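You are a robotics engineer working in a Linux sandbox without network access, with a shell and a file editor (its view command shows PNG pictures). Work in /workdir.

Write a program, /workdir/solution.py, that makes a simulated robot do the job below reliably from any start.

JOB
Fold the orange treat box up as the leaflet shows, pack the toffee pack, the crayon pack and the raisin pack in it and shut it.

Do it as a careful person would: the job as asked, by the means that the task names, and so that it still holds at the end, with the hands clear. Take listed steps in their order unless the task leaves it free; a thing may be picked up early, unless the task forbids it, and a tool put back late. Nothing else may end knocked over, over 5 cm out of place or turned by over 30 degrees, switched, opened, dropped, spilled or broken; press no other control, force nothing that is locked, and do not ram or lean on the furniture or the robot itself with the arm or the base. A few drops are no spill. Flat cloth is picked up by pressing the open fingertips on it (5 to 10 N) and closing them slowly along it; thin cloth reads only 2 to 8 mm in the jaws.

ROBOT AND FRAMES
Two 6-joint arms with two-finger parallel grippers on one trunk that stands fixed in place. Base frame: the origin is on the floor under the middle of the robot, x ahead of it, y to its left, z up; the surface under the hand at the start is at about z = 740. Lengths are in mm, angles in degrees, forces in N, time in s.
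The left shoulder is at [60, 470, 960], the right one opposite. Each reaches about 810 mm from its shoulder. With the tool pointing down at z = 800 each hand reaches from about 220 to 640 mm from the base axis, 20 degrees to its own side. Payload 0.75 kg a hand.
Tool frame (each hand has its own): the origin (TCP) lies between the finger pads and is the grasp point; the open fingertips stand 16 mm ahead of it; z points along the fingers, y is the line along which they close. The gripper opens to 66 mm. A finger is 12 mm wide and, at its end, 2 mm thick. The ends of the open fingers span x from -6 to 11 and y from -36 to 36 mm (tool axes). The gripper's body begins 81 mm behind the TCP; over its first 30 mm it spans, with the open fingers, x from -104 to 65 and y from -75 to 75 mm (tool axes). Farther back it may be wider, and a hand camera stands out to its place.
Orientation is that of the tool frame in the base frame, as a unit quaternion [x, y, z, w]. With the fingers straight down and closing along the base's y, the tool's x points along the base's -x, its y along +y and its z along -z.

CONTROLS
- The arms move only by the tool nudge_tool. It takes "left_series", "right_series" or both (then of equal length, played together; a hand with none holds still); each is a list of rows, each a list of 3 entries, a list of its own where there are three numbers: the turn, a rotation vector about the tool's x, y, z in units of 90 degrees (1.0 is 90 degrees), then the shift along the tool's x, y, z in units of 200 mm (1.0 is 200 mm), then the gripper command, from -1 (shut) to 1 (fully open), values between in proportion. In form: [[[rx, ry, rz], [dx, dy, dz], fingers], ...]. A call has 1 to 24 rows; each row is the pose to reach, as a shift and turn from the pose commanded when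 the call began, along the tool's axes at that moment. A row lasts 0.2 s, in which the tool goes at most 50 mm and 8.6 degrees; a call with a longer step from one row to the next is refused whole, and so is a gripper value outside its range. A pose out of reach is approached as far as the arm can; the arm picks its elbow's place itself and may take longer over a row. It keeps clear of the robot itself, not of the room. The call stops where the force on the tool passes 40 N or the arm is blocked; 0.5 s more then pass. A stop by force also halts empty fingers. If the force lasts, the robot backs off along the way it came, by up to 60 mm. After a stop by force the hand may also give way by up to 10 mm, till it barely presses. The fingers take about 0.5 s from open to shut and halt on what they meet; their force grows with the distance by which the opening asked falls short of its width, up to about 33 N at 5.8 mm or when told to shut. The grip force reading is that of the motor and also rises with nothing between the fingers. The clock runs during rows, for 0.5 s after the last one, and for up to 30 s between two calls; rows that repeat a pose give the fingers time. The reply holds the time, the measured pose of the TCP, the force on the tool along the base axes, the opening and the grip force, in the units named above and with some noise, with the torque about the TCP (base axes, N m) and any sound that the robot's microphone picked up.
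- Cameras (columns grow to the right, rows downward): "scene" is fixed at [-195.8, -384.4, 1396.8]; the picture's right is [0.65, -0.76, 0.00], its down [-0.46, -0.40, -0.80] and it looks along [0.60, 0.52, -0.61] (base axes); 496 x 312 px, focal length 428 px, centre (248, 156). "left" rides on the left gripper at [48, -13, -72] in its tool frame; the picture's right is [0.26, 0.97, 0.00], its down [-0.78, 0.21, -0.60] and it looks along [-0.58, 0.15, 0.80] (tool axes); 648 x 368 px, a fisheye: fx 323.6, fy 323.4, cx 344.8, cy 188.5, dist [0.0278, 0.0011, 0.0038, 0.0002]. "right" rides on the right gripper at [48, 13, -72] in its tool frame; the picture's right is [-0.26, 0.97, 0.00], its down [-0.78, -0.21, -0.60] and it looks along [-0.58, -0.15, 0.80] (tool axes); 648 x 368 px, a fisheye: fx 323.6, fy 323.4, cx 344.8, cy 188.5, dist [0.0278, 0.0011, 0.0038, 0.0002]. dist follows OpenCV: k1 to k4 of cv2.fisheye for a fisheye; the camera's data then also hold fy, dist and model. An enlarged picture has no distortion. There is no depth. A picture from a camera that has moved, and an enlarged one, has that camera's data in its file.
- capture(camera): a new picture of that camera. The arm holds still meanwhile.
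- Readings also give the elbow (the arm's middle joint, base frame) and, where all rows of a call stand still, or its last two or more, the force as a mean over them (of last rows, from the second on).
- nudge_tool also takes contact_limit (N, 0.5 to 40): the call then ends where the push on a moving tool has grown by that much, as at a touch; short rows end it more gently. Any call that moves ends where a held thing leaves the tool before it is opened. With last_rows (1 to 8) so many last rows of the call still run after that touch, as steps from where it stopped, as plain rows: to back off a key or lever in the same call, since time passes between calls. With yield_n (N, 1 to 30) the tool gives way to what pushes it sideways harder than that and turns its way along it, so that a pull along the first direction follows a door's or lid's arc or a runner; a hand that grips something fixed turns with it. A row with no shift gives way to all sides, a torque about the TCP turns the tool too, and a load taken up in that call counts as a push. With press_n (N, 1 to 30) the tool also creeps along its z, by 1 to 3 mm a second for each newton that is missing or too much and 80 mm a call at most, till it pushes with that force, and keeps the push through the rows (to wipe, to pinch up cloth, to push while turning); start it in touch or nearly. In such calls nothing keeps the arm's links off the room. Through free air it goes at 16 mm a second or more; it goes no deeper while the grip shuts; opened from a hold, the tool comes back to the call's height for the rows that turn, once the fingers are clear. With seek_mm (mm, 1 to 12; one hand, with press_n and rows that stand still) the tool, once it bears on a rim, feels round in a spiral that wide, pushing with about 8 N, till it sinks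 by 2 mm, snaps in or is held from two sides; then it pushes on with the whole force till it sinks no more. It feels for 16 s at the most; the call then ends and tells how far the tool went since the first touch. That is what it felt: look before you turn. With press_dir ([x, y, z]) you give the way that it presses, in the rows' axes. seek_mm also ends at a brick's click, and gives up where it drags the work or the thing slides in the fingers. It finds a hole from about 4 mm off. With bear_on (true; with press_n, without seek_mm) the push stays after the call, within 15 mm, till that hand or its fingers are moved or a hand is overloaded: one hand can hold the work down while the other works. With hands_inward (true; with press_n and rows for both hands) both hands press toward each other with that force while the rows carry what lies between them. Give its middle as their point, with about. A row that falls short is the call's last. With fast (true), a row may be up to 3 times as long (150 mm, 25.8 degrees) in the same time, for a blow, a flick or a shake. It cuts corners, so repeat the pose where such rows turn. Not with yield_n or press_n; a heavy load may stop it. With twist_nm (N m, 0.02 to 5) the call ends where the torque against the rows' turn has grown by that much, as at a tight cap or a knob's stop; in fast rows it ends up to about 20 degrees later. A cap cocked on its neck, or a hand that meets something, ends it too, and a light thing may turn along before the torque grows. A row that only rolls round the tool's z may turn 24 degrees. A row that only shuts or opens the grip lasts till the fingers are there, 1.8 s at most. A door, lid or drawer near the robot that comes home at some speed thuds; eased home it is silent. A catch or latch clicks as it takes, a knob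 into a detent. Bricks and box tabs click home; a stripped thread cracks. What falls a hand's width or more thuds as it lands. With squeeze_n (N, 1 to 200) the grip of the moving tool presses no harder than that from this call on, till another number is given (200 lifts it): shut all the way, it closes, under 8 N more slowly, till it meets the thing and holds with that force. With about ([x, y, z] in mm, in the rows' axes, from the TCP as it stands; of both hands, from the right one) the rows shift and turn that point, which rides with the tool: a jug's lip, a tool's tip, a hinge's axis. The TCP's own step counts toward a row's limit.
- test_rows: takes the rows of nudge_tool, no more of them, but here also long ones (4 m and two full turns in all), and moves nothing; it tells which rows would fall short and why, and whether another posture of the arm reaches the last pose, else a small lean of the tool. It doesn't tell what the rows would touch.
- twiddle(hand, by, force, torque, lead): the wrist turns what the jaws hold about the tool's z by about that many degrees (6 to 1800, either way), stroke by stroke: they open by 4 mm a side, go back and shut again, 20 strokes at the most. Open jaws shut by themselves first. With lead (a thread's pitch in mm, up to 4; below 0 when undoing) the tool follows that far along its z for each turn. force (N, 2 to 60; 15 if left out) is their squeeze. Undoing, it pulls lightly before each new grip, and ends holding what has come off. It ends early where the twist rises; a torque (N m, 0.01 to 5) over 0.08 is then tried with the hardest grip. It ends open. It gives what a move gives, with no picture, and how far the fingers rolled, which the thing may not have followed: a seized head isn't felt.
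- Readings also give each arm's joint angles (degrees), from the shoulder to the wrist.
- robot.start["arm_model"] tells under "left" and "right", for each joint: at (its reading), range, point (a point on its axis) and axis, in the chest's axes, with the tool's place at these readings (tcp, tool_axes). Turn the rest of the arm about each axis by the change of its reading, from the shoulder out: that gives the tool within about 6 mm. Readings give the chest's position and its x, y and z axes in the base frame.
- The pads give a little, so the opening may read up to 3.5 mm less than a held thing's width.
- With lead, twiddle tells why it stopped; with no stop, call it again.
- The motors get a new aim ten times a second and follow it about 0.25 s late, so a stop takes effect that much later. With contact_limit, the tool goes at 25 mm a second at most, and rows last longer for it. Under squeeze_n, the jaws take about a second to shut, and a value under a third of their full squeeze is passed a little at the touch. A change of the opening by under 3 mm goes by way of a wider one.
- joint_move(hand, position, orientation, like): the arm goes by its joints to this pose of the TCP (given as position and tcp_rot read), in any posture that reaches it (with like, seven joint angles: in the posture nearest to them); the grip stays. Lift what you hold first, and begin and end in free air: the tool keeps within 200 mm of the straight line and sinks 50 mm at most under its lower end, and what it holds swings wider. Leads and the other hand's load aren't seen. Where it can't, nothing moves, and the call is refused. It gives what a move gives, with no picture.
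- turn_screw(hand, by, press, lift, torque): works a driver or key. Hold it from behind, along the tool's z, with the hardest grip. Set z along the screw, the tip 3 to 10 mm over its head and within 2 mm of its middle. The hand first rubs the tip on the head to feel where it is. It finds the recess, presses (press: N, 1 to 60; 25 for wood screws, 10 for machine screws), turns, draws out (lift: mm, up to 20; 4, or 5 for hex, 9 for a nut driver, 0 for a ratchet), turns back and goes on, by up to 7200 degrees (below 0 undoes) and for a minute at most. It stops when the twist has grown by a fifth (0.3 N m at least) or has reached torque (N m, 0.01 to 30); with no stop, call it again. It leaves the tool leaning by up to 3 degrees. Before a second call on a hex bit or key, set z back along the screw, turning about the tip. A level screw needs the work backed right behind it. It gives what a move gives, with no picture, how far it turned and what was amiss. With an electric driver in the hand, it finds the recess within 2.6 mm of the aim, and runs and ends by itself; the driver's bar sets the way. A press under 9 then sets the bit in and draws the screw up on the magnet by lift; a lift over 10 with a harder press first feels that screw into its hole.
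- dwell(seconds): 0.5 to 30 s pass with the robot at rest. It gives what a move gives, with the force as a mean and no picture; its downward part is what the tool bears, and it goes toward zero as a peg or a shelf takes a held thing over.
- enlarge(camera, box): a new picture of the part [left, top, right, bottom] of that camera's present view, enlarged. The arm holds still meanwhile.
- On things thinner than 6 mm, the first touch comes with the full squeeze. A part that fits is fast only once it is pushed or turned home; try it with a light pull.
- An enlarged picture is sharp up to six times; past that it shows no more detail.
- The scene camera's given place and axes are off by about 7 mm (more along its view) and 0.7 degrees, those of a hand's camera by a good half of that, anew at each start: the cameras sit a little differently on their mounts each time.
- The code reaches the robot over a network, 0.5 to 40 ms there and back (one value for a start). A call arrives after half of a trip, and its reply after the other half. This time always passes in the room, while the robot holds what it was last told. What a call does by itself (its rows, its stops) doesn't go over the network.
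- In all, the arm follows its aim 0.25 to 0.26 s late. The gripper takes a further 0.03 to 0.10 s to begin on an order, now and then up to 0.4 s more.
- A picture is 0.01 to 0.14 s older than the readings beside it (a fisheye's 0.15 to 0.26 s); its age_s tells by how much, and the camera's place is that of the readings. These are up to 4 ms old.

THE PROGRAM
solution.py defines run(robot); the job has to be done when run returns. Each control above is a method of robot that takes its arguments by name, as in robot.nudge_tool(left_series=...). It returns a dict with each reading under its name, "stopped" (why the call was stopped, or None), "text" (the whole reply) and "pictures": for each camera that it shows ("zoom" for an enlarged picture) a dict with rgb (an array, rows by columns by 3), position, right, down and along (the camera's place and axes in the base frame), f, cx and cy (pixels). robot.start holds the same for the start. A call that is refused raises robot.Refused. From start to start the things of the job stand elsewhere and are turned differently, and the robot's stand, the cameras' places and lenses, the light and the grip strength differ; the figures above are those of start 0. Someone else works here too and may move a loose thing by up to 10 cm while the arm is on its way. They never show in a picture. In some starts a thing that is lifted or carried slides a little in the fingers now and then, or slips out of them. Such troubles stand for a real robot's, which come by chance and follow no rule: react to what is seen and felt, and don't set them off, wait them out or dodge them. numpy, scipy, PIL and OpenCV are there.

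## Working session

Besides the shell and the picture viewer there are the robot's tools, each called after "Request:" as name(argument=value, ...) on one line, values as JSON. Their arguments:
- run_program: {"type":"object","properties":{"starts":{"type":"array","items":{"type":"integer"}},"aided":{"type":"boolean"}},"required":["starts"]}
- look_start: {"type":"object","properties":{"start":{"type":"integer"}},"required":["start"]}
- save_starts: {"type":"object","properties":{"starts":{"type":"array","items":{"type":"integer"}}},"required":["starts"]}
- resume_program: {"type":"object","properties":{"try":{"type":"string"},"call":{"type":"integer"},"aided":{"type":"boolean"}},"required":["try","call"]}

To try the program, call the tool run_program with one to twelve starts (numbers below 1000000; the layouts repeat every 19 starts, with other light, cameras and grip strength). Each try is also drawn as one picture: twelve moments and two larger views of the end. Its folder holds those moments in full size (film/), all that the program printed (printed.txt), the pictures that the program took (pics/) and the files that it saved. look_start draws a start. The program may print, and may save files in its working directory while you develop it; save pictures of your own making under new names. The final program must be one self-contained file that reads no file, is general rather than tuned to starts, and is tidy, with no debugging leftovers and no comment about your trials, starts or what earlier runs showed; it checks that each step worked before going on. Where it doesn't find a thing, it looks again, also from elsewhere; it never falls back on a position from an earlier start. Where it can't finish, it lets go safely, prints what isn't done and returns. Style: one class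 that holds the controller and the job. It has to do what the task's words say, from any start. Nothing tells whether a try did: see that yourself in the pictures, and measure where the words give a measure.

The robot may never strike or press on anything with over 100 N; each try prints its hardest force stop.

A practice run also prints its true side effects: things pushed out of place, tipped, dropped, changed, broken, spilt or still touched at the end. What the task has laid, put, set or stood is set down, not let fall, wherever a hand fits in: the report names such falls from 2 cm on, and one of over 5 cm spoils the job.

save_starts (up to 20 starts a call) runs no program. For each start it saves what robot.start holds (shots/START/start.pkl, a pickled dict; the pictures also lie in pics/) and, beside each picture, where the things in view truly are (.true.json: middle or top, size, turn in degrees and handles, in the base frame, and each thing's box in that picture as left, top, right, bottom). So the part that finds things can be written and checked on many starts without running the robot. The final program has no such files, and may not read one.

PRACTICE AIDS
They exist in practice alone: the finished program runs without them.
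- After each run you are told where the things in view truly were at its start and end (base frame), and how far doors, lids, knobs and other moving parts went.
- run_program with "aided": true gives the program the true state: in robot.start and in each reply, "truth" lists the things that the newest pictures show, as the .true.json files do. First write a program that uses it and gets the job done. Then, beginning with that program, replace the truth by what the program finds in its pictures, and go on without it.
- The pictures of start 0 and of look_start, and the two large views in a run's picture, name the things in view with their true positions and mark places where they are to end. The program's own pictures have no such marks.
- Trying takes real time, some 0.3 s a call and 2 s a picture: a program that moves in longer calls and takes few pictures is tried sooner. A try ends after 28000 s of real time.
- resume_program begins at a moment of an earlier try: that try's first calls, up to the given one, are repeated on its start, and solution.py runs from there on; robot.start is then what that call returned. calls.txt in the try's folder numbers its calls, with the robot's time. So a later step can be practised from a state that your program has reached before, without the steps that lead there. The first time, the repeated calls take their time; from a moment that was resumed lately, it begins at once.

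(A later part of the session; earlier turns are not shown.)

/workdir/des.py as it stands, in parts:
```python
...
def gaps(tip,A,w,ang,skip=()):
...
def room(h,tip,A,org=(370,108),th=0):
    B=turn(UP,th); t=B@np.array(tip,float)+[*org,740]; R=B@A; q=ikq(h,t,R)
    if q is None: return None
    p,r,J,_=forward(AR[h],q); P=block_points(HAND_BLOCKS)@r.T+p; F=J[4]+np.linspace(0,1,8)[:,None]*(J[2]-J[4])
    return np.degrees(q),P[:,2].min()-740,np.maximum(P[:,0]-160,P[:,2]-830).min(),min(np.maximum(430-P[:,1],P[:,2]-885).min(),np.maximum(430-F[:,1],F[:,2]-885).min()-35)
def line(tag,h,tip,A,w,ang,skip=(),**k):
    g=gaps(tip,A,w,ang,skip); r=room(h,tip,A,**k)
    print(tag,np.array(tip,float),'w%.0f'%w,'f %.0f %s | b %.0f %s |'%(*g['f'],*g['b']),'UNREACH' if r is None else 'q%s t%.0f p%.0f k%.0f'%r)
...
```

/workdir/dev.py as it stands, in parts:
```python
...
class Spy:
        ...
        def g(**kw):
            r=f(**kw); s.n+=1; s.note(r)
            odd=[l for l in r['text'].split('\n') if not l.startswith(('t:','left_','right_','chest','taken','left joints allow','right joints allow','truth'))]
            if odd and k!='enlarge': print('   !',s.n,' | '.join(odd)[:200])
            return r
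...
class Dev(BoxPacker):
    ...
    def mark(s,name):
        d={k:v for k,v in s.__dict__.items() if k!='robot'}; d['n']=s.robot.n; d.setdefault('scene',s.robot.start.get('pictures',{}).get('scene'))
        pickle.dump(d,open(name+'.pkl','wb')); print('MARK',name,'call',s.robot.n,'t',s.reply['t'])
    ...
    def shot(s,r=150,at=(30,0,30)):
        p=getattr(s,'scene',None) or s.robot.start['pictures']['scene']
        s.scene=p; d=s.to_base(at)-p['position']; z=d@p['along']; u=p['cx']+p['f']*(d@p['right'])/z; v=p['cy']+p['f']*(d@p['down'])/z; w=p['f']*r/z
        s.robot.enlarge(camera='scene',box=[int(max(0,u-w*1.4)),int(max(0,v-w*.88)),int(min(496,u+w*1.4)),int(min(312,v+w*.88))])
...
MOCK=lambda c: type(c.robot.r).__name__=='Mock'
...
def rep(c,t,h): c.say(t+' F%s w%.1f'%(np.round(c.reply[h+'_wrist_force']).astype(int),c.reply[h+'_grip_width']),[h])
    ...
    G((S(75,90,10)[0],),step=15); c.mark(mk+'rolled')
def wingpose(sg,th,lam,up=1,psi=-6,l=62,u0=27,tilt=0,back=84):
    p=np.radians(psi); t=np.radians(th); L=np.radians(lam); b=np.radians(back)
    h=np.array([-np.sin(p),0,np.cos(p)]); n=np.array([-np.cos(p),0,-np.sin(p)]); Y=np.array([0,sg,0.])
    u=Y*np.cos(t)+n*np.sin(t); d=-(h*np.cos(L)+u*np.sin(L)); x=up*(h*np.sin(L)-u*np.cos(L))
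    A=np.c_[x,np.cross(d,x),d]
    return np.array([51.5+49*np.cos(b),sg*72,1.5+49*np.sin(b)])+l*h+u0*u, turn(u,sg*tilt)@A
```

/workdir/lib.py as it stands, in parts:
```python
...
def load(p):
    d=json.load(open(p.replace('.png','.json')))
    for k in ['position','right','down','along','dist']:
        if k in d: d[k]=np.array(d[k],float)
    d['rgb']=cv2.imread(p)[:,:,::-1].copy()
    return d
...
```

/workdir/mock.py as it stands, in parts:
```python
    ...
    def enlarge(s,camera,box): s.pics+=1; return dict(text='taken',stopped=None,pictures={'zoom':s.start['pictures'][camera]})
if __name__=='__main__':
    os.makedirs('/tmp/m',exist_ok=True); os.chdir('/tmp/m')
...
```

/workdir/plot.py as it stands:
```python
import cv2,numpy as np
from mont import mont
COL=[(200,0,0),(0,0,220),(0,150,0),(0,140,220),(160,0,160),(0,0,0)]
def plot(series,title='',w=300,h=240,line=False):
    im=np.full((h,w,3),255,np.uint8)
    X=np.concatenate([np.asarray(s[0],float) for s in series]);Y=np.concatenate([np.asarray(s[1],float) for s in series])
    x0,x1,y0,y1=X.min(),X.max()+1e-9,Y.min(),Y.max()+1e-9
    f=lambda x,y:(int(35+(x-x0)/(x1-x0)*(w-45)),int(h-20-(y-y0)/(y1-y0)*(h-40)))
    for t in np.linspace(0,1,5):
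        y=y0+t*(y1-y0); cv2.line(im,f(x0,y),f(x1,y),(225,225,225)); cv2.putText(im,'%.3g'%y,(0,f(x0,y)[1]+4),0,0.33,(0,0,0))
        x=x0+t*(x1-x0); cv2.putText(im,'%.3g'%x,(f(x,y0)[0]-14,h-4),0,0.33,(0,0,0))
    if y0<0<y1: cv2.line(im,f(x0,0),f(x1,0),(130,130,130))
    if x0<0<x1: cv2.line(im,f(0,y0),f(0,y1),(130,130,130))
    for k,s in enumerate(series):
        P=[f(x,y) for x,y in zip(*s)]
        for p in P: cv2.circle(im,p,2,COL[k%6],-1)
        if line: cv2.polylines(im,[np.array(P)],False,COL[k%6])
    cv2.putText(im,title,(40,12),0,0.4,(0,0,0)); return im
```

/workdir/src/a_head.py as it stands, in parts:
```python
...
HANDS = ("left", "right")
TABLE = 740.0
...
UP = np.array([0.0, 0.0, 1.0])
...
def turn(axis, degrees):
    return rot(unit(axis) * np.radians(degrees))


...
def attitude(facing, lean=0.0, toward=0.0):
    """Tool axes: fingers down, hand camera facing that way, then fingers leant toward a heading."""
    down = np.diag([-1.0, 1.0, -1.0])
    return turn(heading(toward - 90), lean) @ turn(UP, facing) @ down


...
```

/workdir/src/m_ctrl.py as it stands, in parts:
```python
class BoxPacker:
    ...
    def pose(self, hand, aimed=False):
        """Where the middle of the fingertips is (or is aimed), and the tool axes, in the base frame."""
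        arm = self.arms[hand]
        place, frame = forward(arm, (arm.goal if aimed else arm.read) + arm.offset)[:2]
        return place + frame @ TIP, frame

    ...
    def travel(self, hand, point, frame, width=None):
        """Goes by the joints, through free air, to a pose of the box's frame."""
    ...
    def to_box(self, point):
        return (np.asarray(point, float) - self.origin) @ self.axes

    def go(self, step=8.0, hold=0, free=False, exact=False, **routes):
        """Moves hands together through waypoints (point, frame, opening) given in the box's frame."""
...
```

```bash
cd /workdir && cat vis0.py && cat t.py && cat shots/5/pics/*scene*.true.json | head -c 6000; ls shots/5 shots/5/pics
```

```text
import numpy as np,cv2
from lib import *
from kin0 import rot
from scipy import ndimage as ndi
HALF=[(-89.5,0),(-91,5.5),(-95,9.3),(-100,10.7),(-100,81.7),(-98.5,81.7),(-96.5,104),(-81,128.3),(-57.5,128.3),(-54,124.5),(-54,81),(-51.5,81),(-51.5,84),(-52.7,90),(-52.7,134),(-48.7,134),(-45.8,187.5),(-9.7,187.5),(-8,190.5),
(8,190.5),(9.7,187.5),(45.8,187.5),(48.7,134),(52.7,134),(52.7,90),(51.5,84),(51.5,81),(54,81),(54,124.5),(57.5,128.3),(81,128.3),(96.5,104),(98.5,81.7),(101,81.7),(101,73),(102.5,73),(104,79),(109,86),(118,95),(130,104),(145,112.6),(179,112.6),(194,73.5),(201,73.5),(201,68.2),(221,68.2),(229,67.5),(236,63),(241,56),(242.7,46),(242.7,0)]
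OUT=np.array(HALF+[(x,-y) for x,y in HALF[-2:0:-1]],float)
def samples(step=4):
    P=[];N=[]
    for a,b in zip(OUT,np.roll(OUT,-1,0)):
        L=np.linalg.norm(b-a); 
        if L<6: continue
        n=max(1,int(L/step)); d=(b-a)/L
        for t in (np.arange(n)+.5)/n:
            p=a+(b-a)*t
            if 50<abs(p[0])<56 and 78<abs(p[1])<124: continue
            if 98<p[0]<108 and abs(p[1])<92: continue
            P.append(p);N.append([-d[1],d[0]])
    return np.array(P),np.array(N)
def orange(rgb):
    f=rgb.astype(np.float32); return (f[...,0]-f[...,2])
def campose(pic,x):
    q=dict(pic); R=rot(x[3:]/100)
    q['position']=pic['position']+x[:3]
    for k in('right','down','along'): q[k]=R@pic[k]
    return q
def fit(pic,c,th,ranges=(30,20,12,8,5,3,3,3),x=None,z=742,dbg=None):
    P,N=samples(); t=np.radians(th); R=np.array([[np.cos(t),-np.sin(t)],[np.sin(t),np.cos(t)]])
    W=np.c_[P@R.T+c[:2],np.full(len(P),z)]; WN=np.c_[N@R.T,np.zeros(len(P))]; WT=np.cross(WN,[0,0,1])
    O=cv2.GaussianBlur(orange(pic['rgb']),(0,0),0.7); V=pic['rgb'].max(2).astype(np.float32); h,w=O.shape
    x=np.zeros(6) if x is None else x.copy()
    for rg in ranges:
        q=campose(pic,x); u=project(q,W); tt=project(q,W+WT)-u; n=np.c_[-tt[:,1],tt[:,0]]; n/=np.linalg.norm(n,axis=1)[:,None]
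        n*=np.sign(((project(q,W+WN)-u)*n).sum(1))[:,None]
        s=np.arange(-rg-3,rg+3.1,0.5); S=u[:,None]+n[:,None]*s[None,:,None]-0.5
        o=ndi.map_coordinates(O,[S[...,1],S[...,0]],order=1,cval=np.nan); v=ndi.map_coordinates(V,[S[...,1],S[...,0]],order=1,cval=np.nan)
        g=(o[:,4:-8]-o[:,8:-4]); good=(o[:,:-12]>50)&(o[:,12:]<30)&(v[:,12:]>90)
        g=np.nan_to_num(np.where(good,g,0)); k=g.argmax(1); i=np.arange(len(k)); ok=(g[i,k]>20)&(k>0)&(k<g.shape[1]-1)
        k=k.clip(1,g.shape[1]-2); a,b,cc=g[i,k-1],g[i,k],g[i,k+1]
        d=s[6:-6][k]+0.5*np.clip(0.5*(a-cc)/(a-2*b+cc-1e-6),-.5,.5)
        tgt=(u+n*d[:,None])[ok]; nn=n[ok]
        f=lambda x:((project(campose(pic,x),W[ok])-tgt)*nn).sum(1)
        for it in range(6):
            r=f(x); Jm=np.array([(f(x+np.eye(6)[j]*.01)-r)/.01 for j in range(6)]).T
            wt=1/(1+(r/(rg/5))**2); H=Jm.T@(Jm*wt[:,None])+np.eye(6)*0.002*rg
            x=x-np.linalg.solve(H,Jm.T@(wt*r)+0.002*rg*x)
    r=f(x)
    return x,int((abs(r)<1).sum()),len(r),np.median(abs(r)),np.sqrt(np.diag(np.linalg.inv(H)))*0.4
from vis0 import *
from kin0 import *
from plot import *
import pickle
from scipy.optimize import least_squares
np.set_printoptions(precision=2,suppress=True,linewidth=200)
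D=pickle.load(open('runs/006_start5/data.pkl','rb')); O=dict(pickle.load(open('pnp6.pkl','rb')))
ims=[]
for h in ['left','right']:
    K=Kin(D['start'],h); S=[]
    Q=[np.radians(l['r'][h+'_joint angles'])[J] for l in D['log']]
    for k,pic in D['pics']:
        l=D['log'][k]
        if l['h']!=h or O[k][1]<100: continue
        r=l['r'];p=np.array(r[h+'_position']);R=Rot.from_quat(r[h+'_tcp_rot']).as_matrix()
        q=K.ik(p,R,Q[k]); C=np.c_[pic['right'],pic['down'],pic['along']]
        t=campose(pic,O[k][0]); Ct=np.c_[t['right'],t['down'],t['along']]
        S.append(dict(q=q,dq=Q[k]-Q[k-1],cp=R.T@(pic['position']-p),cR=R.T@C,tp=t['position'],tR=Ct,k=k))
    def model(x,s,mode):
        dq=x[:6].copy()
        p,R,Jm,P,A=K.fk(s['q'],True)
        com=p+R@[x[30],x[31],-110]
        tau=np.cross(com-P,[0,0,-1.]);tau=(tau*A).sum(1)
        if mode&1: dq=dq+x[12:18]*np.tanh(np.degrees(s['dq'])/0.5)
        if mode&2: dq=dq+x[18:24]*tau/300
        if mode&4: dq=dq+x[24:30]*np.tanh(tau/2)
        p,R=K.fk(s['q']+np.radians(dq))
        return p+R@(s['cp']+x[6:9]),R@rot(np.radians(x[9:12]))@s['cR'],tau
    def res(x,mode):
        o=[]
        for s in S:
            p,R,_=model(x,s,mode); a=Rot.from_matrix(s['tR']@R.T).as_rotvec(); o.append(np.r_[s['tp']-p+np.cross(a,[0,0,-100]),np.degrees(a)*3])
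        return np.r_[np.ravel(o),x*np.r_[[.1]*6,[.1]*3,[1]*3,[.2]*18,.01,.01]]
    for mode in [0,1,2,3,7]:
        x0=np.zeros(32);x0[30]=-10
        f=least_squares(res,x0,args=(mode,),loss='soft_l1'); e=f.fun[:-32].reshape(-1,6)
        print(h,mode,'rms',e.std(0),'\n   off',f.x[:6],'cam',f.x[6:12],'dir',f.x[12:18],'\n   compl',f.x[18:24],'gsign',f.x[24:])
        if mode==0:
            E=[];T=[]
            for s in S:
                x=f.x;R=s['tR']@(rot(np.radians(x[9:12]))@s['cR']).T; p=s['tp']-R@(s['cp']+x[6:9])
                E.append(np.degrees(K.ik(p,R,s['q'])-s['q'])); T.append(model(x,s,0)[2])
            E=np.array(E);T=np.array(T);DQ=np.degrees([s['dq'] for s in S])
            ims+=[plot([(np.arcsinh(DQ[:,j]),E[:,j])],h+' dq'+str(j),h=180) for j in range(6)]+[plot([(T[:,j],E[:,j])],h+' tau'+str(j),h=180) for j in range(6)]
mont(ims,6,'v/a.png')
{"time_s": 0.0, "things": [{"name": "orange treat box", "centre": [399.0, 89.0, 741.0], "size": [166.0, 103.0, 3.0], "yaw": -88.0, "tilt": 0, "foot_top_z": [740.0, 743.0], "box": [225, 179, 266, 223]}, {"name": "toffee pack", "centre": [337.0, -168.0, 749.0], "size": [36.0, 62.0, 18.0], "yaw": -99.0, "tilt": 0, "foot_top_z": [740.0, 758.0], "box": [263, 138, 284, 151]}, {"name": "orange treat box inside", "top": [403.0, 89.0, 743.0], "size": [122.0, 76.0], "yaw": -88.0}, {"name": "crayon pack", "centre": [540.0, -110.0, 748.0], "size": [30.0, 70.0, 17.0], "yaw": -93.0, "tilt": 0, "foot_top_z": [740.0, 757.0], "box": [199, 145, 222, 157]}, {"name": "raisin pack", "centre": [519.0, -186.0, 749.0], "size": [34.0, 50.0, 18.0], "yaw": -90.0, "tilt": 0, "foot_top_z": [740.0, 758.0], "box": [213, 131, 228, 143]}, {"name": "orange treat box back wall", "centre": [475.0, 91.0, 741.0], "moves": "turns", "axis": [0.04, -1.0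, 0.0], "pivot": [451.0, 91.0, 741.0], "now": -0.0, "shut_open": [90.0, 0.0], "box": [208, 179, 232, 221]}, {"name": "orange treat box front wall", "centre": [323.0, 86.0, 741.0], "moves": "turns", "axis": [-0.04, 1.0, 0.0], "pivot": [348.0, 87.0, 741.0], "now": 0.0, "shut_open": [90.0, 0.0], "box": [263, 182, 282, 224]}, {"name": "orange treat box left outer wall", "centre": [395.0, 197.0, 741.0], "moves": "turns", "axis": [1.0, 0.04, 0.0], "pivot": [396.0, 172.0, 741.0], "now": -0.0, "shut_open": [90.0, 0.0], "box": [223, 221, 263, 238]}, {"name": "orange treat box left back ear", "centre": [470.0, 193.0, 741.0], "handles": [[465.0, 211.0, 741.0]], "moves": "turns", "axis": [1.0, 0.04, 0.0], "pivot": [473.0, 171.0, 741.0], "now": 0.0, "shut_open": [90.0, 0.0], "box": [208, 219, 225, 234]}, {"name": "orange treat box left front ear", "centre": [321.0, 188.0, 741.0], "handles": [[324.0, 205.0, 741.0]], "moves": "turns", "axis": [1.0, 0.04, 0.0], "pivot": [319.0, 166.0, 741.0], "now": -0.0, "shut_open": [90.0, 0.0], "box": [263, 223, 280, 237]}, {"name": "orange treat box left wall top", "centre": [394.0, 224.0, 741.0], "moves": "turns", "axis": [1.0, 0.04, 0.0], "pivot": [394.0, 221.0, 741.0], "now": -0.0, "shut_open": [90.0, 0.0], "box": [224, 235, 261, 240]}, {"name": "orange treat box right outer wall", "centre": [403.0, -19.0, 741.0], "moves": "turns", "axis": [-1.0, -0.04, 0.0], "pivot": [402.0, 5.0, 741.0], "now": -0.0, "shut_open": [90.0, 0.0], "box": [232, 168, 267, 181]}, {"name": "orange treat box left inner wall", "centre": [393.0, 251.0, 741.0], "handles": [[393.0, 268.0, 741.0]], "moves": "turns", "axis": [1.0, 0.04, 0.0], "pivot": [394.0, 228.0, 741.0], "now": 0.0, "shut_open": [90.0, 0.0], "box": [223, 237, 261, 255]}, {"name": "orange treat box right back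 ear", "centre": [477.0, -11.0, 741.0], "handles": [[474.0, -28.0, 741.0]], "moves": "turns", "axis": [-1.0, -0.04, 0.0], "pivot": [479.0, 12.0, 741.0], "now": 0.0, "shut_open": [90.0, 0.0], "box": [217, 169, 232, 180]}, {"name": "orange treat box right front ear", "centre": [328.0, -16.0, 741.0], "handles": [[333.0, -33.0, 741.0]], "moves": "turns", "axis": [-1.0, -0.04, 0.0], "pivot": [325.0, 6.0, 741.0], "now": -0.0, "shut_open": [90.0, 0.0], "box": [267, 171, 281, 183]}, {"name": "orange treat box lid", "centre": [549.0, 94.0, 741.0], "moves": "turns", "axis": [0.04, -1.0, 0.0], "pivot": [499.0, 92.0, 741.0], "now": -0.0, "shut_open": [90.0, 0.0], "box": [173, 179, 215, 217]}]}shots/5:
pics
start.pkl

shots/5/pics:
000_left.json
000_left.png
000_left.true.json
000_right.json
000_right.png
000_right.true.json
000_scene.json
000_scene.png
000_scene.true.json
```

View /workdir/runs/053_start5/film.png

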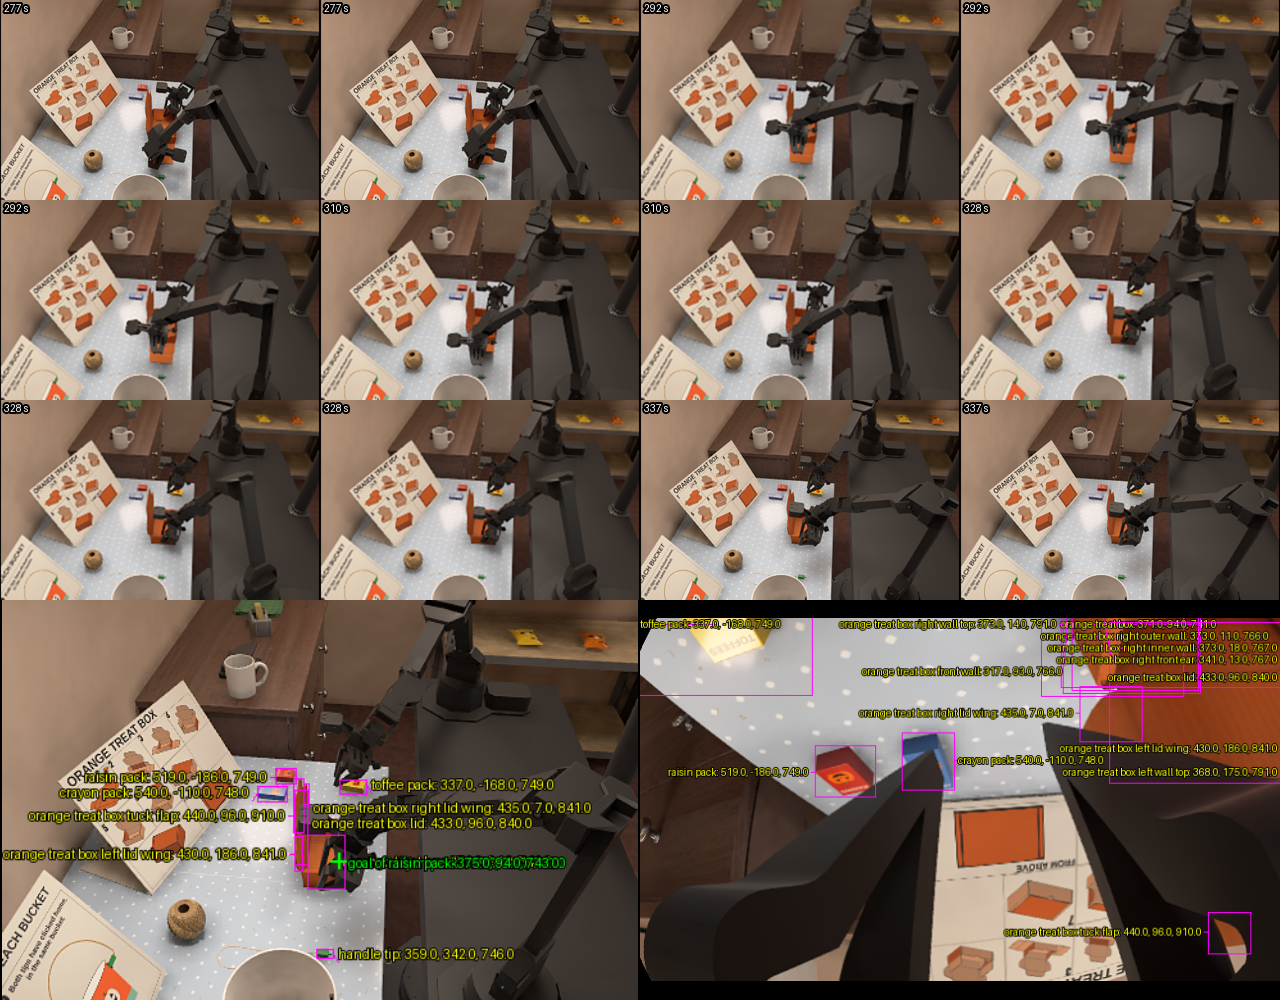

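```bash
cd /workdir && ls v pics runs/00[1-5]*/pics | head -80; cat runs/053_start5/printed.txt; python3 - <<'E'
import json
for n in range(19):
    T={}
    for c in ['scene','left','right']:
        for t in json.load(open(f'shots/{n}/pics/000_{c}.true.json'))['things']: T[t['name']]=t
    o='%2d'%n
    for k in ['orange treat box','toffee pack','crayon pack','raisin pack']:
        t=T.get(k); o+='  %-22s'%('-' if not t else '(%3.0f,%4.0f) %4.0f'%(t['centre'][0],t['centre'][1],t['yaw']+90))
    print(o,[k for k in T if 'orange' not in k and 'pack' not in k])
E
```

```text
pics:

runs/002_start18/pics:
000_left.json
000_left.png
000_right.json
000_right.png
000_scene.json
000_scene.png
001_zoom.json
001_zoom.png
002_zoom.json
002_zoom.png
003_zoom.json
003_zoom.png
004_zoom.json
004_zoom.png
005_zoom.json
005_zoom.png
006_zoom.json
006_zoom.png

runs/003_start18/pics:
000_left.json
000_left.png
000_right.json
000_right.png
000_scene.json
000_scene.png
001_zoom.json
001_zoom.png
002_zoom.json
002_zoom.png
003_zoom.json
003_zoom.png
004_zoom.json
004_zoom.png
005_zoom.json
005_zoom.png
006_zoom.json
006_zoom.png
007_zoom.json
007_zoom.png
008_zoom.json
008_zoom.png
009_zoom.json
009_zoom.png
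010_zoom.json
010_zoom.png
011_zoom.json
011_zoom.png
012_zoom.json
012_zoom.png
013_zoom.json
013_zoom.png
014_zoom.json
014_zoom.png
015_zoom.json
015_zoom.png
016_zoom.json
016_zoom.png
017_zoom.json
017_zoom.png
018_zoom.json
018_zoom.png

runs/004_start18/pics:
000_left.json
000_left.png
000_right.json
000_right.png
000_scene.json
000_scene.png
002_left.json
002_left.png
005_left.json
005_left.png
006_zoom.json
006_zoom.png
008_left.json
166 over F[-2  4  4] w45.8 L[ 4.2 80.2 52.7] e[ 4.2 -0.4  4.1] box[-2. -2.  2.] -2 t0 lfe=90 rfe=89 lbe=91 lo=91 lt=59 li=36 ro=89 rt=88 ri=93 B~84 F~84 LID~85
167 roll F[-1  2  4] w42.6 L[ 3.1 72.9 39.4] e[ 3.1 -5.7  4.4] box[-2. -2.  1.] -2 t0 lfe=89 rfe=89 lbe=89 lo=86 lt=85 li=35 ro=89 rt=88 ri=93 B~84 F~84 LID~85
170 left alone F[-2  1  3] w42.2 L[ 2.6 71.9 39.1] e[ 2.6 -6.8  4.2] box[-5.  0.  1.] 1 t0 F=84 B=84 lfe=88 lbe=88 lo=85 lt=85 li=34 rt=87
171 roll F[-2  2  4] w35.8 L[ 2.9 74.1 31.8] e[ 2.9 -2.9  3.2] box[-5.  5.  1.] 0 t0 F=84 B=84 lfe=89 lbe=89 lo=87 lt=90 li=42 rt=87
172 roll F[-1  2  3] w30.1 L[ 5.7 70.5 17.9] e[ 5.7 -4.5  4.3] box[-3.  0.  1.] 0 t0 F=84 B=84 lfe=89 lbe=89 lo=88 lt=91 li=61 rt=87
173 squeezed F[ 2 -2  1] w8.3 L[ 3.4 77.7 18.2] e[ 3.4 -2.3  4.6] box[-4. -3.  3.] 0 t1 F=84 B=84 lfe=90 lbe=90 lo=90 lt=71 li=109 ro=89 rt=87 LID~84
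   ! 174 heard: click
174 down F[-1  6 27] w8.6 L[ 1.7 77.9 16.8] e[ 1.7 -2.1  9.2] box[-4. -3.  3.] 1 t1 F=84 B=84 lfe=89 lbe=89 lo=90 lt=81 li=100 ro=89 rt=87 LID~84
176 let go F[ 1 -1 -2] w30.4 L[ 2.  80.9 17.8] e[2.  0.9 1.2] box[-5.  0.  1.] 0 t0 F=84 B=84 lfe=89 lbe=89 lo=89 lt=81 li=98 ro=89 rt=87 LID~84
MARK rolled call 177 t 335.0
MARK tray call 178 t 336.6
 0  (400, 152)   28         (276,-139)   34         (388, -91)   25         (421,-159)    0        ['mug']
 1  (301, 156)   10         (288,-147)   25         (526, -20)    6         (424,-157)   -5        ['mug']
 2  (371, 100)    9         (311,-162)   -6         (408,-173)    7         (524, -33)   -3        []
 3  (320,  91)   26         (257,-163)   33         (524, -23)    3         (493,-107)  -11        []
 4  (372, 101)  -27         (262,-110)   -6         (360,-141)   -6         (453,-165)   25        ['mug']
 5  (399,  89)    2         (337,-168)   -9         (540,-110)   -3         (519,-186)    0        []
 6  (328, 157)   12         (278, -51)  -27         (499, -18)   -1         (533,-128)   37        []
 7  (365, 108)  -19         (254,-112)    0         (421,-116)    2         (532, -90)    9        []
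 8  (352,  73)  -30         (312,-162)  -10         (414,-150)   -7         (518,-164)   -4        ['mug']
 9  (369, 139)  -15         (252, -88)   -7         (417, -76)  -13         (502,-163)   -3        []
10  (360, 168)   -8         (399, -58)   25         (266,-131)  -26         (449,-165)   20        []
11  (286, 144)   15         (308,-170)   12         (485,  -4)   -9         (398,-101)  -24        []
12  (370, 160)  -31         (265, -41)  -19         (376, -33)  -30         (449,-144)  -15        ['ball of twine', 'mug', 'tipped twine', 'handle tip']
13  (300, 144)  -26         (253,-137)  -12         (499, -55)   28         (516,-132)   24        []
14  (356,  96)  -20         (309,-141)  -22         (405,-117)    9         (536,-151)   17        ['mug']
15  (362, 140)   32         (264, -43)   32         (347,-158)    2         (516,-125)   -6        []
16  (438, 126)   16         (367,-118)   -3         (462,-114)  -17         (552,-127)  -19        []
17  (337, 163)   13         (303,-159)    1         (469, -44)  -13         (549,-149)   26        []
18  (406, 111)   26         (359,-102)   27         (472,-165)    9         (488,-102)   27        ['mug']
```

```bash
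cd /workdir && cat > t2.py <<'E'
from des import *
src=open('dev.py').read(); exec(src[src.index('def wingpose'):])
TRAY={'front':84,'back':84}
for s in HANDS: TRAY.update({s+' back ear':90,s+' front ear':90,s+' outer':90,s+' top':85,s+' inner':95})
def tuckpose(sg,th,lam,up=1,psi=-6,y=52,u0=22,back=84):
    p=np.radians(psi); t=np.radians(th); L=np.radians(lam); b=np.radians(back)
    h=np.array([-np.sin(p),0,np.cos(p)]); n=np.array([-np.cos(p),0,-np.sin(p)]); Y=np.array([0,sg,0.])
    u=h*np.cos(t)+n*np.sin(t); d=-(Y*np.cos(L)+u*np.sin(L)); x=up*(Y*np.sin(L)-u*np.cos(L))
    return np.array([51.5+49*np.cos(b),0,1.5+49*np.sin(b)])+100*h+y*Y+u0*u, np.c_[x,np.cross(d,x),d]
if __name__=='__main__':
 for y,t in ((-43,-12),(0,0),(43,12)):
    line('pack','right',(4,y,11),turn((1,0,0),t)@attitude(0,30,0),42,TRAY,skip=['floor'],org=(371,94))
 for h,sg in (('left',1),('right',-1)):
  for up in (1,-1):
    for lams in ((10,10,25,35,40),(10,15,30,45,50)):
      o=''
      for th,lam in zip((0,35,70,100,120),lams):
        p,A=wingpose(sg,th,lam,up); r=room(h,p,A,org=(371,94)); g=gaps(p,A,3,{**TRAY,h+' wing':th},skip=[h+' wing'])
        o+=' | none' if r is None else ' | q2 %2.0f q4 %3.0f q5 %2.0f q6 %4.0f b%2.0f f%2.0f'%(r[0][1],r[0][3],r[0][4],r[0][5],g['b'][0],g['f'][0])
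      print(h[0],up,o)
 print('tuck')
 for h,sg in (('left',1),('right',-1)):
  for up in (1,-1):
    for lams in ((30,20,10,0,0),(10,10,10,10,10)):
      o=''
      for th,lam in zip((0,35,70,100,120),lams):
        p,A=tuckpose(sg,th,lam,up); r=room(h,p,A,org=(371,94)); g=gaps(p,A,3,{**TRAY,'left wing':58,'right wing':58,'tuck':th},skip=['tuck'])
        o+=' | none' if r is None else ' | q4 %3.0f q5 %2.0f q6 %4.0f b%2.0f f%2.0f k%2.0f'%(r[0][3],r[0][4],r[0][5],g['b'][0],g['f'][0],r[3])
      print(h[0],up,o)
E
python3 t2.py
```

```text
pack [  4. -43.  11.] w42 f -3 right inner@46 | b 11 front:rail | q[ 69.  72.  29. -33.  80.  72.] t48 p76 k282
pack [ 4.  0. 11.] w42 f 9 front@63 | b 16 tuck:d405 | q[ 70.  74.  24. -29.  73.  76.] t54 p80 k261
pack [ 4. 43. 11.] w42 f -3 left inner@46 | b 11 front:rail | UNREACH
l 1  | q2 28 q4  13 q5 64 q6  115 b13 f16 | q2 23 q4   8 q5 57 q6  156 b12 f17 | q2 16 q4 -10 q5 36 q6 -150 b25 f18 | q2 22 q4 -37 q5 48 q6  -93 b30 f16 | q2 31 q4 -39 q5 65 q6  -74 b22 f13
l 1  | q2 28 q4  13 q5 64 q6  115 b13 f16 | q2 21 q4  11 q5 50 q6  153 b17 f20 | q2 15 q4 -17 q5 30 q6 -142 b32 f18 | q2 22 q4 -53 q5 47 q6  -76 b43 f16 | q2 33 q4 -49 q5 68 q6  -65 b33 f13
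l -1  | q2 28 q4  13 q5 64 q6  -64 b32 f13 | q2 24 q4   8 q5 58 q6  -24 b31 f12 | q2 17 q4  -9 q5 37 q6   30 b48 f19 | q2 22 q4 -36 q5 48 q6   86 b44 f17 | q2 30 q4 -39 q5 65 q6  105 b19 f13
l -1  | q2 28 q4  13 q5 64 q6  -64 b32 f13 | q2 22 q4  11 q5 51 q6  -26 b38 f16 | q2 15 q4 -16 q5 30 q6   36 b55 f19 | q2 22 q4 -53 q5 48 q6  103 b58 f17 | q2 33 q4 -49 q5 68 q6  114 b30 f13
r 1  | q2 55 q4  11 q5 83 q6  136 b13 f16 | q2 50 q4   6 q5 76 q6  175 b12 f17 | q2 42 q4 -12 q5 57 q6 -136 b25 f18 | q2 53 q4 -29 q5 75 q6  -99 b30 f16 | none
r 1  | q2 55 q4  11 q5 83 q6  136 b13 f16 | q2 45 q4   6 q5 66 q6  174 b17 f20 | q2 39 q4 -18 q5 50 q6 -131 b32 f18 | q2 53 q4 -41 q5 72 q6  -91 b43 f16 | none
r -1  | q2 58 q4  11 q5 86 q6  -43 b32 f13 | q2 52 q4   5 q5 78 q6   -5 b31 f12 | q2 43 q4 -12 q5 58 q6   43 b48 f19 | q2 54 q4 -29 q5 76 q6   80 b44 f17 | none
r -1  | q2 58 q4  11 q5 86 q6  -43 b32 f13 | q2 46 q4   6 q5 68 q6   -6 b38 f16 | q2 40 q4 -17 q5 52 q6   48 b55 f19 | q2 53 q4 -40 q5 72 q6   88 b58 f17 | none
tuck
l 1  | q4  74 q5 60 q6 -113 b69 f13 k90 | q4 104 q5 58 q6 -172 b53 f15 k44 | q4 114 q5 74 q6  140 b44 f 2 k36 | q4 105 q5 82 q6  111 b46 f-7 k28 | q4 105 q5 83 q6   91 b46 f-8 k28
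l 1  | q4  95 q5 73 q6 -134 b50 f14 k37 | q4 104 q5 70 q6 -176 b48 f12 k37 | q4 114 q5 74 q6  140 b44 f 2 k36 | q4 118 q5 80 q6  104 b43 f-7 k32 | q4 118 q5 85 q6   83 b41 f-9 k28
l -1  | q4  74 q5 60 q6   66 b80 f14 k86 | q4 104 q5 58 q6    7 b56 f15 k42 | q4 113 q5 74 q6  -40 b46 f 1 k32 | q4 105 q5 82 q6  -67 b41 f-7 k28 | q4 105 q5 82 q6  -88 b41 f-8 k28
l -1  | q4  96 q5 73 q6   45 b60 f12 k36 | q4 104 q5 71 q6    3 b50 f10 k36 | q4 113 q5 74 q6  -40 b46 f 1 k32 | q4 117 q5 80 q6  -75 b39 f-7 k31 | q4 118 q5 85 q6  -96 b36 f-9 k27
r 1  | q4  72 q5 47 q6  -91 b69 f13 k423 | q4 115 q5 39 q6 -164 b53 f15 k450 | q4 132 q5 55 q6  145 b44 f 2 k472 | q4 122 q5 65 q6  119 b46 f-7 k472 | q4 123 q5 65 q6   99 b46 f-8 k472
r 1  | q4 106 q5 55 q6 -123 b50 f14 k472 | q4 118 q5 52 q6 -169 b48 f12 k472 | q4 132 q5 55 q6  145 b44 f 2 k472 | q4 138 q5 62 q6  110 b43 f-7 k472 | q4 138 q5 67 q6   89 b41 f-9 k472
r -1  | q4  73 q5 47 q6   87 b80 f14 k431 | q4 115 q5 40 q6   16 b56 f15 k447 | q4 131 q5 55 q6  -35 b46 f 1 k460 | q4 121 q5 65 q6  -59 b41 f-7 k472 | q4 122 q5 65 q6  -80 b41 f-8 k472
r -1  | q4 107 q5 55 q6   55 b60 f12 k460 | q4 118 q5 52 q6   11 b50 f10 k460 | q4 131 q5 55 q6  -35 b46 f 1 k460 | q4 137 q5 62 q6  -69 b39 f-7 k460 | q4 137 q5 66 q6  -90 b36 f-9 k460
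```

```bash
cd /workdir && python3 - <<'E'
from t2 import *
O=(360,30)
for y,t in ((-43,-16),(0,0),(43,16)):
    line('pack','right',(4,y,11),turn((1,0,0),t)@attitude(0,28,0),42,TRAY,skip=['floor'],org=O)
for h,sg in (('left',1),('right',-1)):
    for lams in ((10,10,25,35,40),(10,15,30,45,50)):
      o=''
      for th,lam in zip((0,35,70,100,120),lams):
        p,A=wingpose(sg,th,lam,-1); r=room(h,p,A,org=O); g=gaps(p,A,3,{**TRAY,'tuck':58,h+' wing':th},skip=[h+' wing'])
        o+=' | none' if r is None else ' | q2 %2.0f q4 %3.0f q5 %2.0f q6 %4.0f b%2.0f f%2.0f'%(r[0][1],r[0][3],r[0][4],r[0][5],g['b'][0],g['f'][0])
      print(h[0],o)
print('tuck')
for h,sg in (('left',1),):
  for up in (1,-1):
   for wg in (0,58):
    for lam,y in ((15,52),(45,45),(60,35),(90,0)):
      o=''
      for th in (0,35,70,100,120):
        p,A=tuckpose(sg,th,lam,up,y=y); r=room(h,p,A,org=O); g=gaps(p,A,3,{**TRAY,'left wing':wg,'right wing':wg,'tuck':th},skip=['tuck'])
        o+=' | none' if r is None else ' | %2.0f %3.0f %2.0f %4.0f b%2.0f f%2.0f p%2.0f'%(r[0][1],r[0][3],r[0][4],r[0][5],g['b'][0],g['f'][0],r[2])
      print(up,wg,lam,o)
E
```

```text
pack [  4. -43.  11.] w42 f 1 right inner@43 | b 7 front:rail | q[ 68.  57.  61. -34.  70.  78.] t49 p75 k338
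pack [ 4.  0. 11.] w42 f 12 front@62 | b 11 tuck:d405 | q[ 68.  54.  65. -32.  54.  85.] t57 p81 k325
pack [ 4. 43. 11.] w42 f 1 left inner@43 | b 7 front:rail | q[ 67.  53.  68. -33.  38.  94.] t49 p75 k304
l  | q2 33 q4  13 q5 67 q6  -56 b43 f13 | q2 30 q4   7 q5 60 q6  -16 b33 f 1 | q2 23 q4 -12 q5 42 q6   38 b34 f-1 | q2 29 q4 -34 q5 55 q6   87 b25 f-4 | q2 39 q4 -36 q5 74 q6  104 b 4 f-10
l  | q2 33 q4  13 q5 67 q6  -56 b43 f13 | q2 27 q4   9 q5 53 q6  -18 b37 f 6 | q2 21 q4 -19 q5 36 q6   45 b37 f 4 | q2 30 q4 -48 q5 55 q6  101 b29 f 6 | q2 41 q4 -46 q5 76 q6  111 b 4 f-2
r  | q2 42 q4  12 q5 72 q6  -49 b43 f13 | q2 38 q4   6 q5 66 q6  -10 b33 f 1 | q2 31 q4 -12 q5 48 q6   42 b34 f-1 | q2 39 q4 -32 q5 63 q6   85 b25 f-4 | q2 51 q4 -35 q5 84 q6  100 b 4 f-10
r  | q2 42 q4  12 q5 72 q6  -49 b43 f13 | q2 34 q4   8 q5 58 q6  -11 b37 f 6 | q2 29 q4 -19 q5 42 q6   48 b37 f 4 | q2 39 q4 -44 q5 62 q6   96 b29 f 6 | q2 53 q4 -44 q5 86 q6  104 b 4 f-2
tuck
1 0 15  | 31  97 63 -128 b35 f15 p195 | 28 112 58 -175 b34 f15 p165 | 30 129 64  137 b32 f15 p111 | 37 136 75  101 b29 f 9 p92 | 43 135 83   80 b26 f-0 p99
1 0 45  | 27  53 53  -84 b68 f13 p200 | 16  85 18 -137 b65 f13 p143 | 20 -177 40  108 b56 f13 p96 | 37 -173 77   85 b18 f12 p43 | 49 -178 96   72 b 7 f 9 p45
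1 0 60  | 31  31 62  -63 b82 f14 p202 | 17   3 18  -52 b82 f14 p139 | 21 -135 36   76 b71 f14 p96 | 39 -147 76   77 b14 f13 p16 | 53 -154 98   71 b-14 f10 p18
1 0 90  | none | 35 -28 63  -19 b99 f20 p141 | 36 -78 60   28 b80 f20 p98 | 51 -105 83   52 b15 f18 p 8 | 64 -119 100   56 b14 f13 p10
1 58 15  | 31  97 63 -128 b55 f15 p195 | 28 112 58 -175 b50 f15 p165 | 30 129 64  137 b43 f 3 p111 | 37 136 75  101 b42 f-8 p92 | 43 135 83   80 b38 f-10 p99
1 58 45  | 27  53 53  -84 b78 f13 p200 | 16  85 18 -137 b64 f13 p143 | 20 -177 40  108 b47 f13 p96 | 37 -173 77   85 b18 f 3 p43 | 49 -178 96   72 b 7 f-7 p45
1 58 60  | 31  31 62  -63 b82 f14 p202 | 17   3 18  -52 b72 f14 p139 | 21 -135 36   76 b51 f14 p96 | 39 -147 76   77 b14 f13 p16 | 53 -154 98   71 b-14 f 8 p18
1 58 90  | none | 35 -28 63  -19 b99 f20 p141 | 36 -78 60   28 b80 f20 p98 | 51 -105 83   52 b15 f18 p 8 | 64 -119 100   56 b14 f13 p10
-1 0 15  | 32  97 63   51 b52 f14 p195 | 29 112 59    5 b49 f14 p168 | 31 128 65  -43 b42 f14 p139 | 37 134 75  -78 b32 f 5 p143 | 42 134 82  -99 b27 f-3 p139
-1 0 45  | 27  53 53   94 b84 f14 p200 | 16  87 19   40 b84 f14 p145 | 21 -179 40  -71 b72 f14 p97 | 37 -174 77  -95 b20 f13 p48 | 48 -179 96 -108 b10 f 9 p49
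-1 0 60  | 30  31 61  116 b90 f15 p202 | 17   5 17  126 b90 f15 p139 | 21 -137 36 -103 b71 f15 p97 | 39 -148 77 -102 b14 f14 p20 | 52 -155 98 -109 b-14 f10 p22
-1 0 90  | none | 33 -28 62  161 b99 f20 p141 | 35 -78 60 -151 b80 f20 p98 | 50 -106 83 -127 b15 f18 p 8 | 63 -119 100 -122 b14 f13 p10
-1 58 15  | 32  97 63   51 b65 f14 p195 | 29 112 59    5 b53 f12 p168 | 31 128 65  -43 b47 f 2 p139 | 37 134 75  -78 b39 f-8 p143 | 42 134 82  -99 b34 f-9 p139
-1 58 45  | 27  53 53   94 b84 f14 p200 | 16  87 19   40 b72 f14 p145 | 21 -179 40  -71 b52 f11 p97 | 37 -174 77  -95 b20 f-1 p48 | 48 -179 96 -108 b10 f-10 p49
-1 58 60  | 30  31 61  116 b90 f15 p202 | 17   5 17  126 b84 f15 p139 | 21 -137 36 -103 b61 f15 p97 | 39 -148 77 -102 b14 f14 p20 | 52 -155 98 -109 b-14 f 4 p22
-1 58 90  | none | 33 -28 62  161 b99 f20 p141 | 35 -78 60 -151 b80 f20 p98 | 50 -106 83 -127 b15 f18 p 8 | 63 -119 100 -122 b14 f13 p10
```

```bash
cd /workdir && cat >> dev.py <<'E'
def tuckpose(sg,th,lam,up=-1,psi=-6,y=52,u0=22,back=84):
    p=np.radians(psi); t=np.radians(th); L=np.radians(lam); b=np.radians(back)
    h=np.array([-np.sin(p),0,np.cos(p)]); n=np.array([-np.cos(p),0,-np.sin(p)]); Y=np.array([0,sg,0.])
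    u=h*np.cos(t)+n*np.sin(t); d=-(Y*np.cos(L)+u*np.sin(L)); x=up*(Y*np.sin(L)-u*np.cos(L))
    return np.array([51.5+49*np.cos(b),0,1.5+49*np.sin(b)])+100*h+y*Y+u0*u, np.c_[x,np.cross(d,x),d]
def holdwall(c,sg,push=8,x=0):
    h=HANDS[sg<0]; G=lambda *r,**k:c.go(**k,**{h:list(r)}); A=attitude(0,30,0)
    c.travel(h,(x-20,sg*85,110),A,28); G(((x-8,sg*80,70),),step=20,exact=True); G(((x,sg*80,28),),step=10)
    c.options=dict(squeeze_n=20); G(((x,sg*80,28),None,0),hold=3); c.arms[h].push=-push*UP*(not MOCK(c)); G(((x,sg*80,28),None,0)); rep(c,'holding',h)
def letwall(c,sg):
    h=HANDS[sg<0]; G=lambda *r,**k:c.go(**k,**{h:list(r)})
    c.arms[h].push=0*UP; p=c.to_box(c.pose(h)[0]); G((p,None,0)); c.options=dict(squeeze_n=200); G((p,None,26),step=20,hold=2); G((p+[-15,0,45],),(p+[-20,sg*50,90],),step=15)
def pack(c,name,y,tilt):
    h='right'; G=lambda *r,**k:c.go(**k,**{h:list(r)}); t=c.robot.T[name]; p=c.to_box(t['centre']); p[2]=9; w=t['size'][0]
    A=c.axes.T@attitude(t['yaw']+90,28,t['yaw']+90)
    c.travel(h,p+[0,0,90],A,60); G((p+[0,0,25],),step=20,exact=True); G((p,),step=6,hold=1)
    c.options=dict(squeeze_n=15); G((p,None,0),hold=3); rep(c,'gripped',h)
    G((p+[0,0,95],),step=15); A=attitude(0,28,0); G(((-15,y/2,105),A),step=20); A=turn((1,0,0),tilt)@A
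    q=np.array([4,y,12+w/2*abs(np.sin(np.radians(tilt)))]); G((q-A[:,2]*55+[12,0,0],A),step=15,exact=True); G((q,),step=6,hold=1); rep(c,'set',h)
    c.options=dict(squeeze_n=200); G((q,None,w+6),step=20,hold=2); G((q-A[:,2]*55+[12,0,0],),((-20,y/3,105),attitude(0,28,0)),step=15); rep(c,'off',h)
    t=c.robot.T[name]; print(name,c.to_box(t['centre']),t['yaw'],t['tilt'])
def tuck(c,top=100):
    h='left'; G=lambda *r,**k:c.go(**k,**{h:list(r)}); T=lambda a:tuckpose(1,a,np.interp(a,(0,60),(30,18)))
    p,A=T(0); c.travel(h,p-A[:,2]*60+[0,0,20],A,30); G((p-A[:,2]*45,),step=20,exact=True); G((p,),step=8,hold=1)
    G((p,None,0),hold=3); rep(c,'gripped',h)
    G(*[T(a) for a in range(5,top+1,5)],step=14,hold=3); rep(c,'rolled',h)
    G(*[T(a) for a in range(top-10,49,-10)],step=14); p,A=T(50); G((p,A,26),step=30,hold=2); G((p-A[:,2]*50,),step=15); rep(c,'off',h)
def wing(c,sg,top=110):
    h=HANDS[sg<0]; G=lambda *r,**k:c.go(**k,**{h:list(r)}); T=lambda a:wingpose(sg,a,np.interp(a,(0,35,70,100),(15,15,30,45)),-1)
    p,A=T(0); c.travel(h,p-A[:,2]*70+[0,sg*10,10],A,30); G((p-A[:,2]*45,),step=20,exact=True); G((p,),step=8,hold=1)
    G((p,None,0),hold=3); rep(c,'gripped',h)
    G(*[T(a) for a in range(5,top+1,5)],step=14,hold=3); rep(c,'rolled',h)
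    G(*[T(a) for a in range(top-10,54,-10)],step=14); p,A=T(55); G((p,A,26),step=30,hold=2); G((p-A[:,2]*50+[0,sg*10,0],),step=15); rep(c,'off',h)
E
cat > ex/e30.py <<'E'
def run(robot):
    c=Dev(robot,state='/workdir/runs/053_start5/tray.pkl'); tb=(lambda:None) if MOCK(c) else c.true_box
    tb(); c.go(step=30,right=[((-30,-230,120),)])
    holdwall(c,1,0); p=c.to_box(c.pose('left')[0]); c.origin=np.array([360,30,TABLE]); c.axes=np.eye(3); c.go(step=8,hold=1,left=[((0,80,28),attitude(0,30,0))]); rep(c,'moved','left')
    letwall(c,1); c.go(step=30,left=[((0,230,130),)]); tb(); c.mark('moved')
    pack(c,'toffee pack',42,15); tb()
    pack(c,'raisin pack',-43,-15); tb()
    pack(c,'crayon pack',0,0); tb(); c.mark('packed'); c.shot(110,(0,0,50))
    holdwall(c,-1); tb(); tuck(c); tb(); c.mark('tuck')
    wing(c,1); c.go(step=30,left=[((20,190,150),)]); tb(); c.mark('lwing')
    letwall(c,-1); c.go(step=30,right=[((0,-170,150),)]); holdwall(c,1); tb(); wing(c,-1); c.go(step=30,right=[((20,-190,150),)]); letwall(c,1); c.mark('wings'); c.shot(110,(0,0,50))
E
./b ex/e30.py && python3 mock.py 5 | grep -v "^[0-9]"
```

```text
MARK moved call 192 t 18.0
toffee pack [ -23. -198.    9.] -99.0 0
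raisin pack [ 159. -216.    9.] -90.0 0
crayon pack [ 180. -140.    8.] -93.0 0
MARK packed call 227 t 77.3
MARK tuck call 242 t 103.5
   GAP call 69 [87 88 90 92 95 98 99 96 92 88 84 80 74 58 51 48 40 31 21 11 10 -1 -1 -1]
   GAP call 70 [-1]
   GAP call 71 [19 19 27 36 44 53 61 67 75 75]
MARK lwing call 253 t 126.4
   GAP call 89 [88 89 90 93 96 99 99 95 92 88 84 79 73 56 52 46 39 30 20 11 11 -2 -2 -2]
   GAP call 90 [-2]
   GAP call 91 [20 18 26 35 43 51 60 68 74 73]
MARK wings call 276 t 164.9
mock ok t=165 calls=97 pics=2
left [ 24.  -1.  78. -62.  30. -79.] [ 66.  38. 131. 132.  74. 106.]
right [ 38.  11.  57. -52.  30. -50.] [ 70.  56. 117.  16.  78. 116.]
```

```bash
cd /workdir && cat >> dev.py <<'E'
def holdfront(c,sg,push=8):
    h=HANDS[sg<0]; G=lambda *r,**k:c.go(**k,**{h:list(r)}); A=attitude(-sg*90+180*(sg>0),45,-sg*90) if 0 else attitude(-sg*90,45,-sg*90); p=np.array([-55,sg*28,35])
    c.travel(h,p+[0,sg*50,75],A,30); G((p+[0,sg*20,35],),step=20,exact=True); G((p,),step=10)
    c.options=dict(squeeze_n=200); G((p,None,0),hold=3); c.arms[h].push=-push*UP*(not MOCK(c)); G((p,None,0)); rep(c,'holding',h)
def letfront(c,sg):
    h=HANDS[sg<0]; G=lambda *r,**k:c.go(**k,**{h:list(r)})
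    c.arms[h].push=0*UP; p=c.to_box(c.pose(h)[0]); G((p,None,0)); G((p,None,26),step=20,hold=2); G((p+[0,sg*20,40],),(p+[0,sg*90,80],),step=15)
E
sed -i 's/holdwall(c,-1); tb(); tuck/holdfront(c,-1); tb(); tuck/; s/letwall(c,-1); c.go(step=30,right=\[((0,-170,150),)\]); holdwall(c,1); tb(); wing(c,-1)/letfront(c,-1); holdfront(c,1); tb(); wing(c,-1,120)/; s/wing(c,1);/wing(c,1,120);/; s/150),)\]); letwall(c,1); c.mark/150),)]); letfront(c,1); c.mark/' ex/e30.py && ./b ex/e30.py && python3 mock.py 5 | grep -v "^[0-9]"; python3 - <<'E'
from t2 import *
for h,sg in (('left',1),('right',-1)):
  for f in (-90,90):
    line(h,h,(-55,sg*28,35),attitude(sg*f,45,-sg*90),3,{**TRAY,'tuck':50},skip=['front'],org=(360,30))
E
```

```text
MARK moved call 192 t 18.0
toffee pack [ -23. -198.    9.] -99.0 0
raisin pack [ 159. -216.    9.] -90.0 0
crayon pack [ 180. -140.    8.] -93.0 0
MARK packed call 227 t 77.3
MARK tuck call 243 t 108.4
   GAP call 70 [115 113 106  99  93  87  82  78  75  71  67  62  56  47  41  31  23  14   4  -3   1   4  -4 -11]
   GAP call 71 [-11 -11 -11]
   GAP call 72 [ 7 11  6  5  9 18 26 35 44 50 58 59]
MARK lwing call 254 t 132.1
   GAP call 88 [115 112 106  99  93  87  82  78  75  71  67  62  57  47  38  31  23  14   5  -2   1   4  -5 -12]
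   GAP call 89 [-12 -12 -12]
   GAP call 90 [ 8  7  5  5  9 17 26 35 43 51 58 58]
MARK wings call 275 t 168.2
mock ok t=168 calls=96 pics=2
left [  24.   -1.   75.  -62.   29. -133.] [ 66.  41. 131. 132.  74. 108.]
right [  38.   11.   52.  -52.   26. -118.] [ 70.  56. 123.  92.  86. 116.]
left [-55.  28.  35.] w3 f 4 left inner@45 | b 33 left outer:cam | q[  47.   31.  118.   99.   29. -134.] t52 p70 k139
left [-55.  28.  35.] w3 f -1 left inner@45 | b 38 left outer:rail | q[ 46.  31. 119. 101.  30.  43.] t29 p70 k136
right [-55. -28.  35.] w3 f 4 right inner@45 | b 33 right outer:cam | q[  53.   36.  107.   93.   25. -121.] t52 p70 k422
right [-55. -28.  35.] w3 f -1 right inner@45 | b 38 right outer:rail | q[ 52.  36. 108.  95.  26.  56.] t29 p70 k445
```

```bash
cd /workdir && sed -i 's/A=attitude(-sg\*90+180\*(sg>0),45,-sg\*90) if 0 else attitude(-sg\*90,45,-sg\*90); p=np.array(\[-55,sg\*28,35\])/A=attitude(sg*90,42,-sg*90); p=np.array([-55,sg*22,34])/' dev.py && ./b ex/e30.py && python3 mock.py 5 | grep -v "^[0-9]"
```

```text
MARK moved call 192 t 18.0
toffee pack [ -23. -198.    9.] -99.0 0
raisin pack [ 159. -216.    9.] -90.0 0
crayon pack [ 180. -140.    8.] -93.0 0
MARK packed call 227 t 77.3
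MARK tuck call 242 t 106.9
   GAP call 69 [137 135 133 131 129 127 123 120 117 113 110 105  99  81  73  65  56  48  39  32  31  33  25  18]
   GAP call 70 [18 18 18]
MARK lwing call 253 t 130.6
   GAP call 88 [136 134 132 130 128 127 123 120 117 114 110 106 100  81  73  65  56  47  39  32  30  31  25  18]
   GAP call 89 [18 18 18]
MARK wings call 275 t 173.4
mock ok t=173 calls=96 pics=2
left [ 24.  -1.  75. -62.  26. -79.] [ 66.  41. 131. 132.  74. 108.]
right [ 38.  11.  52. -52.  24. -50.] [ 70.  56. 121.  84.  86. 116.]
```

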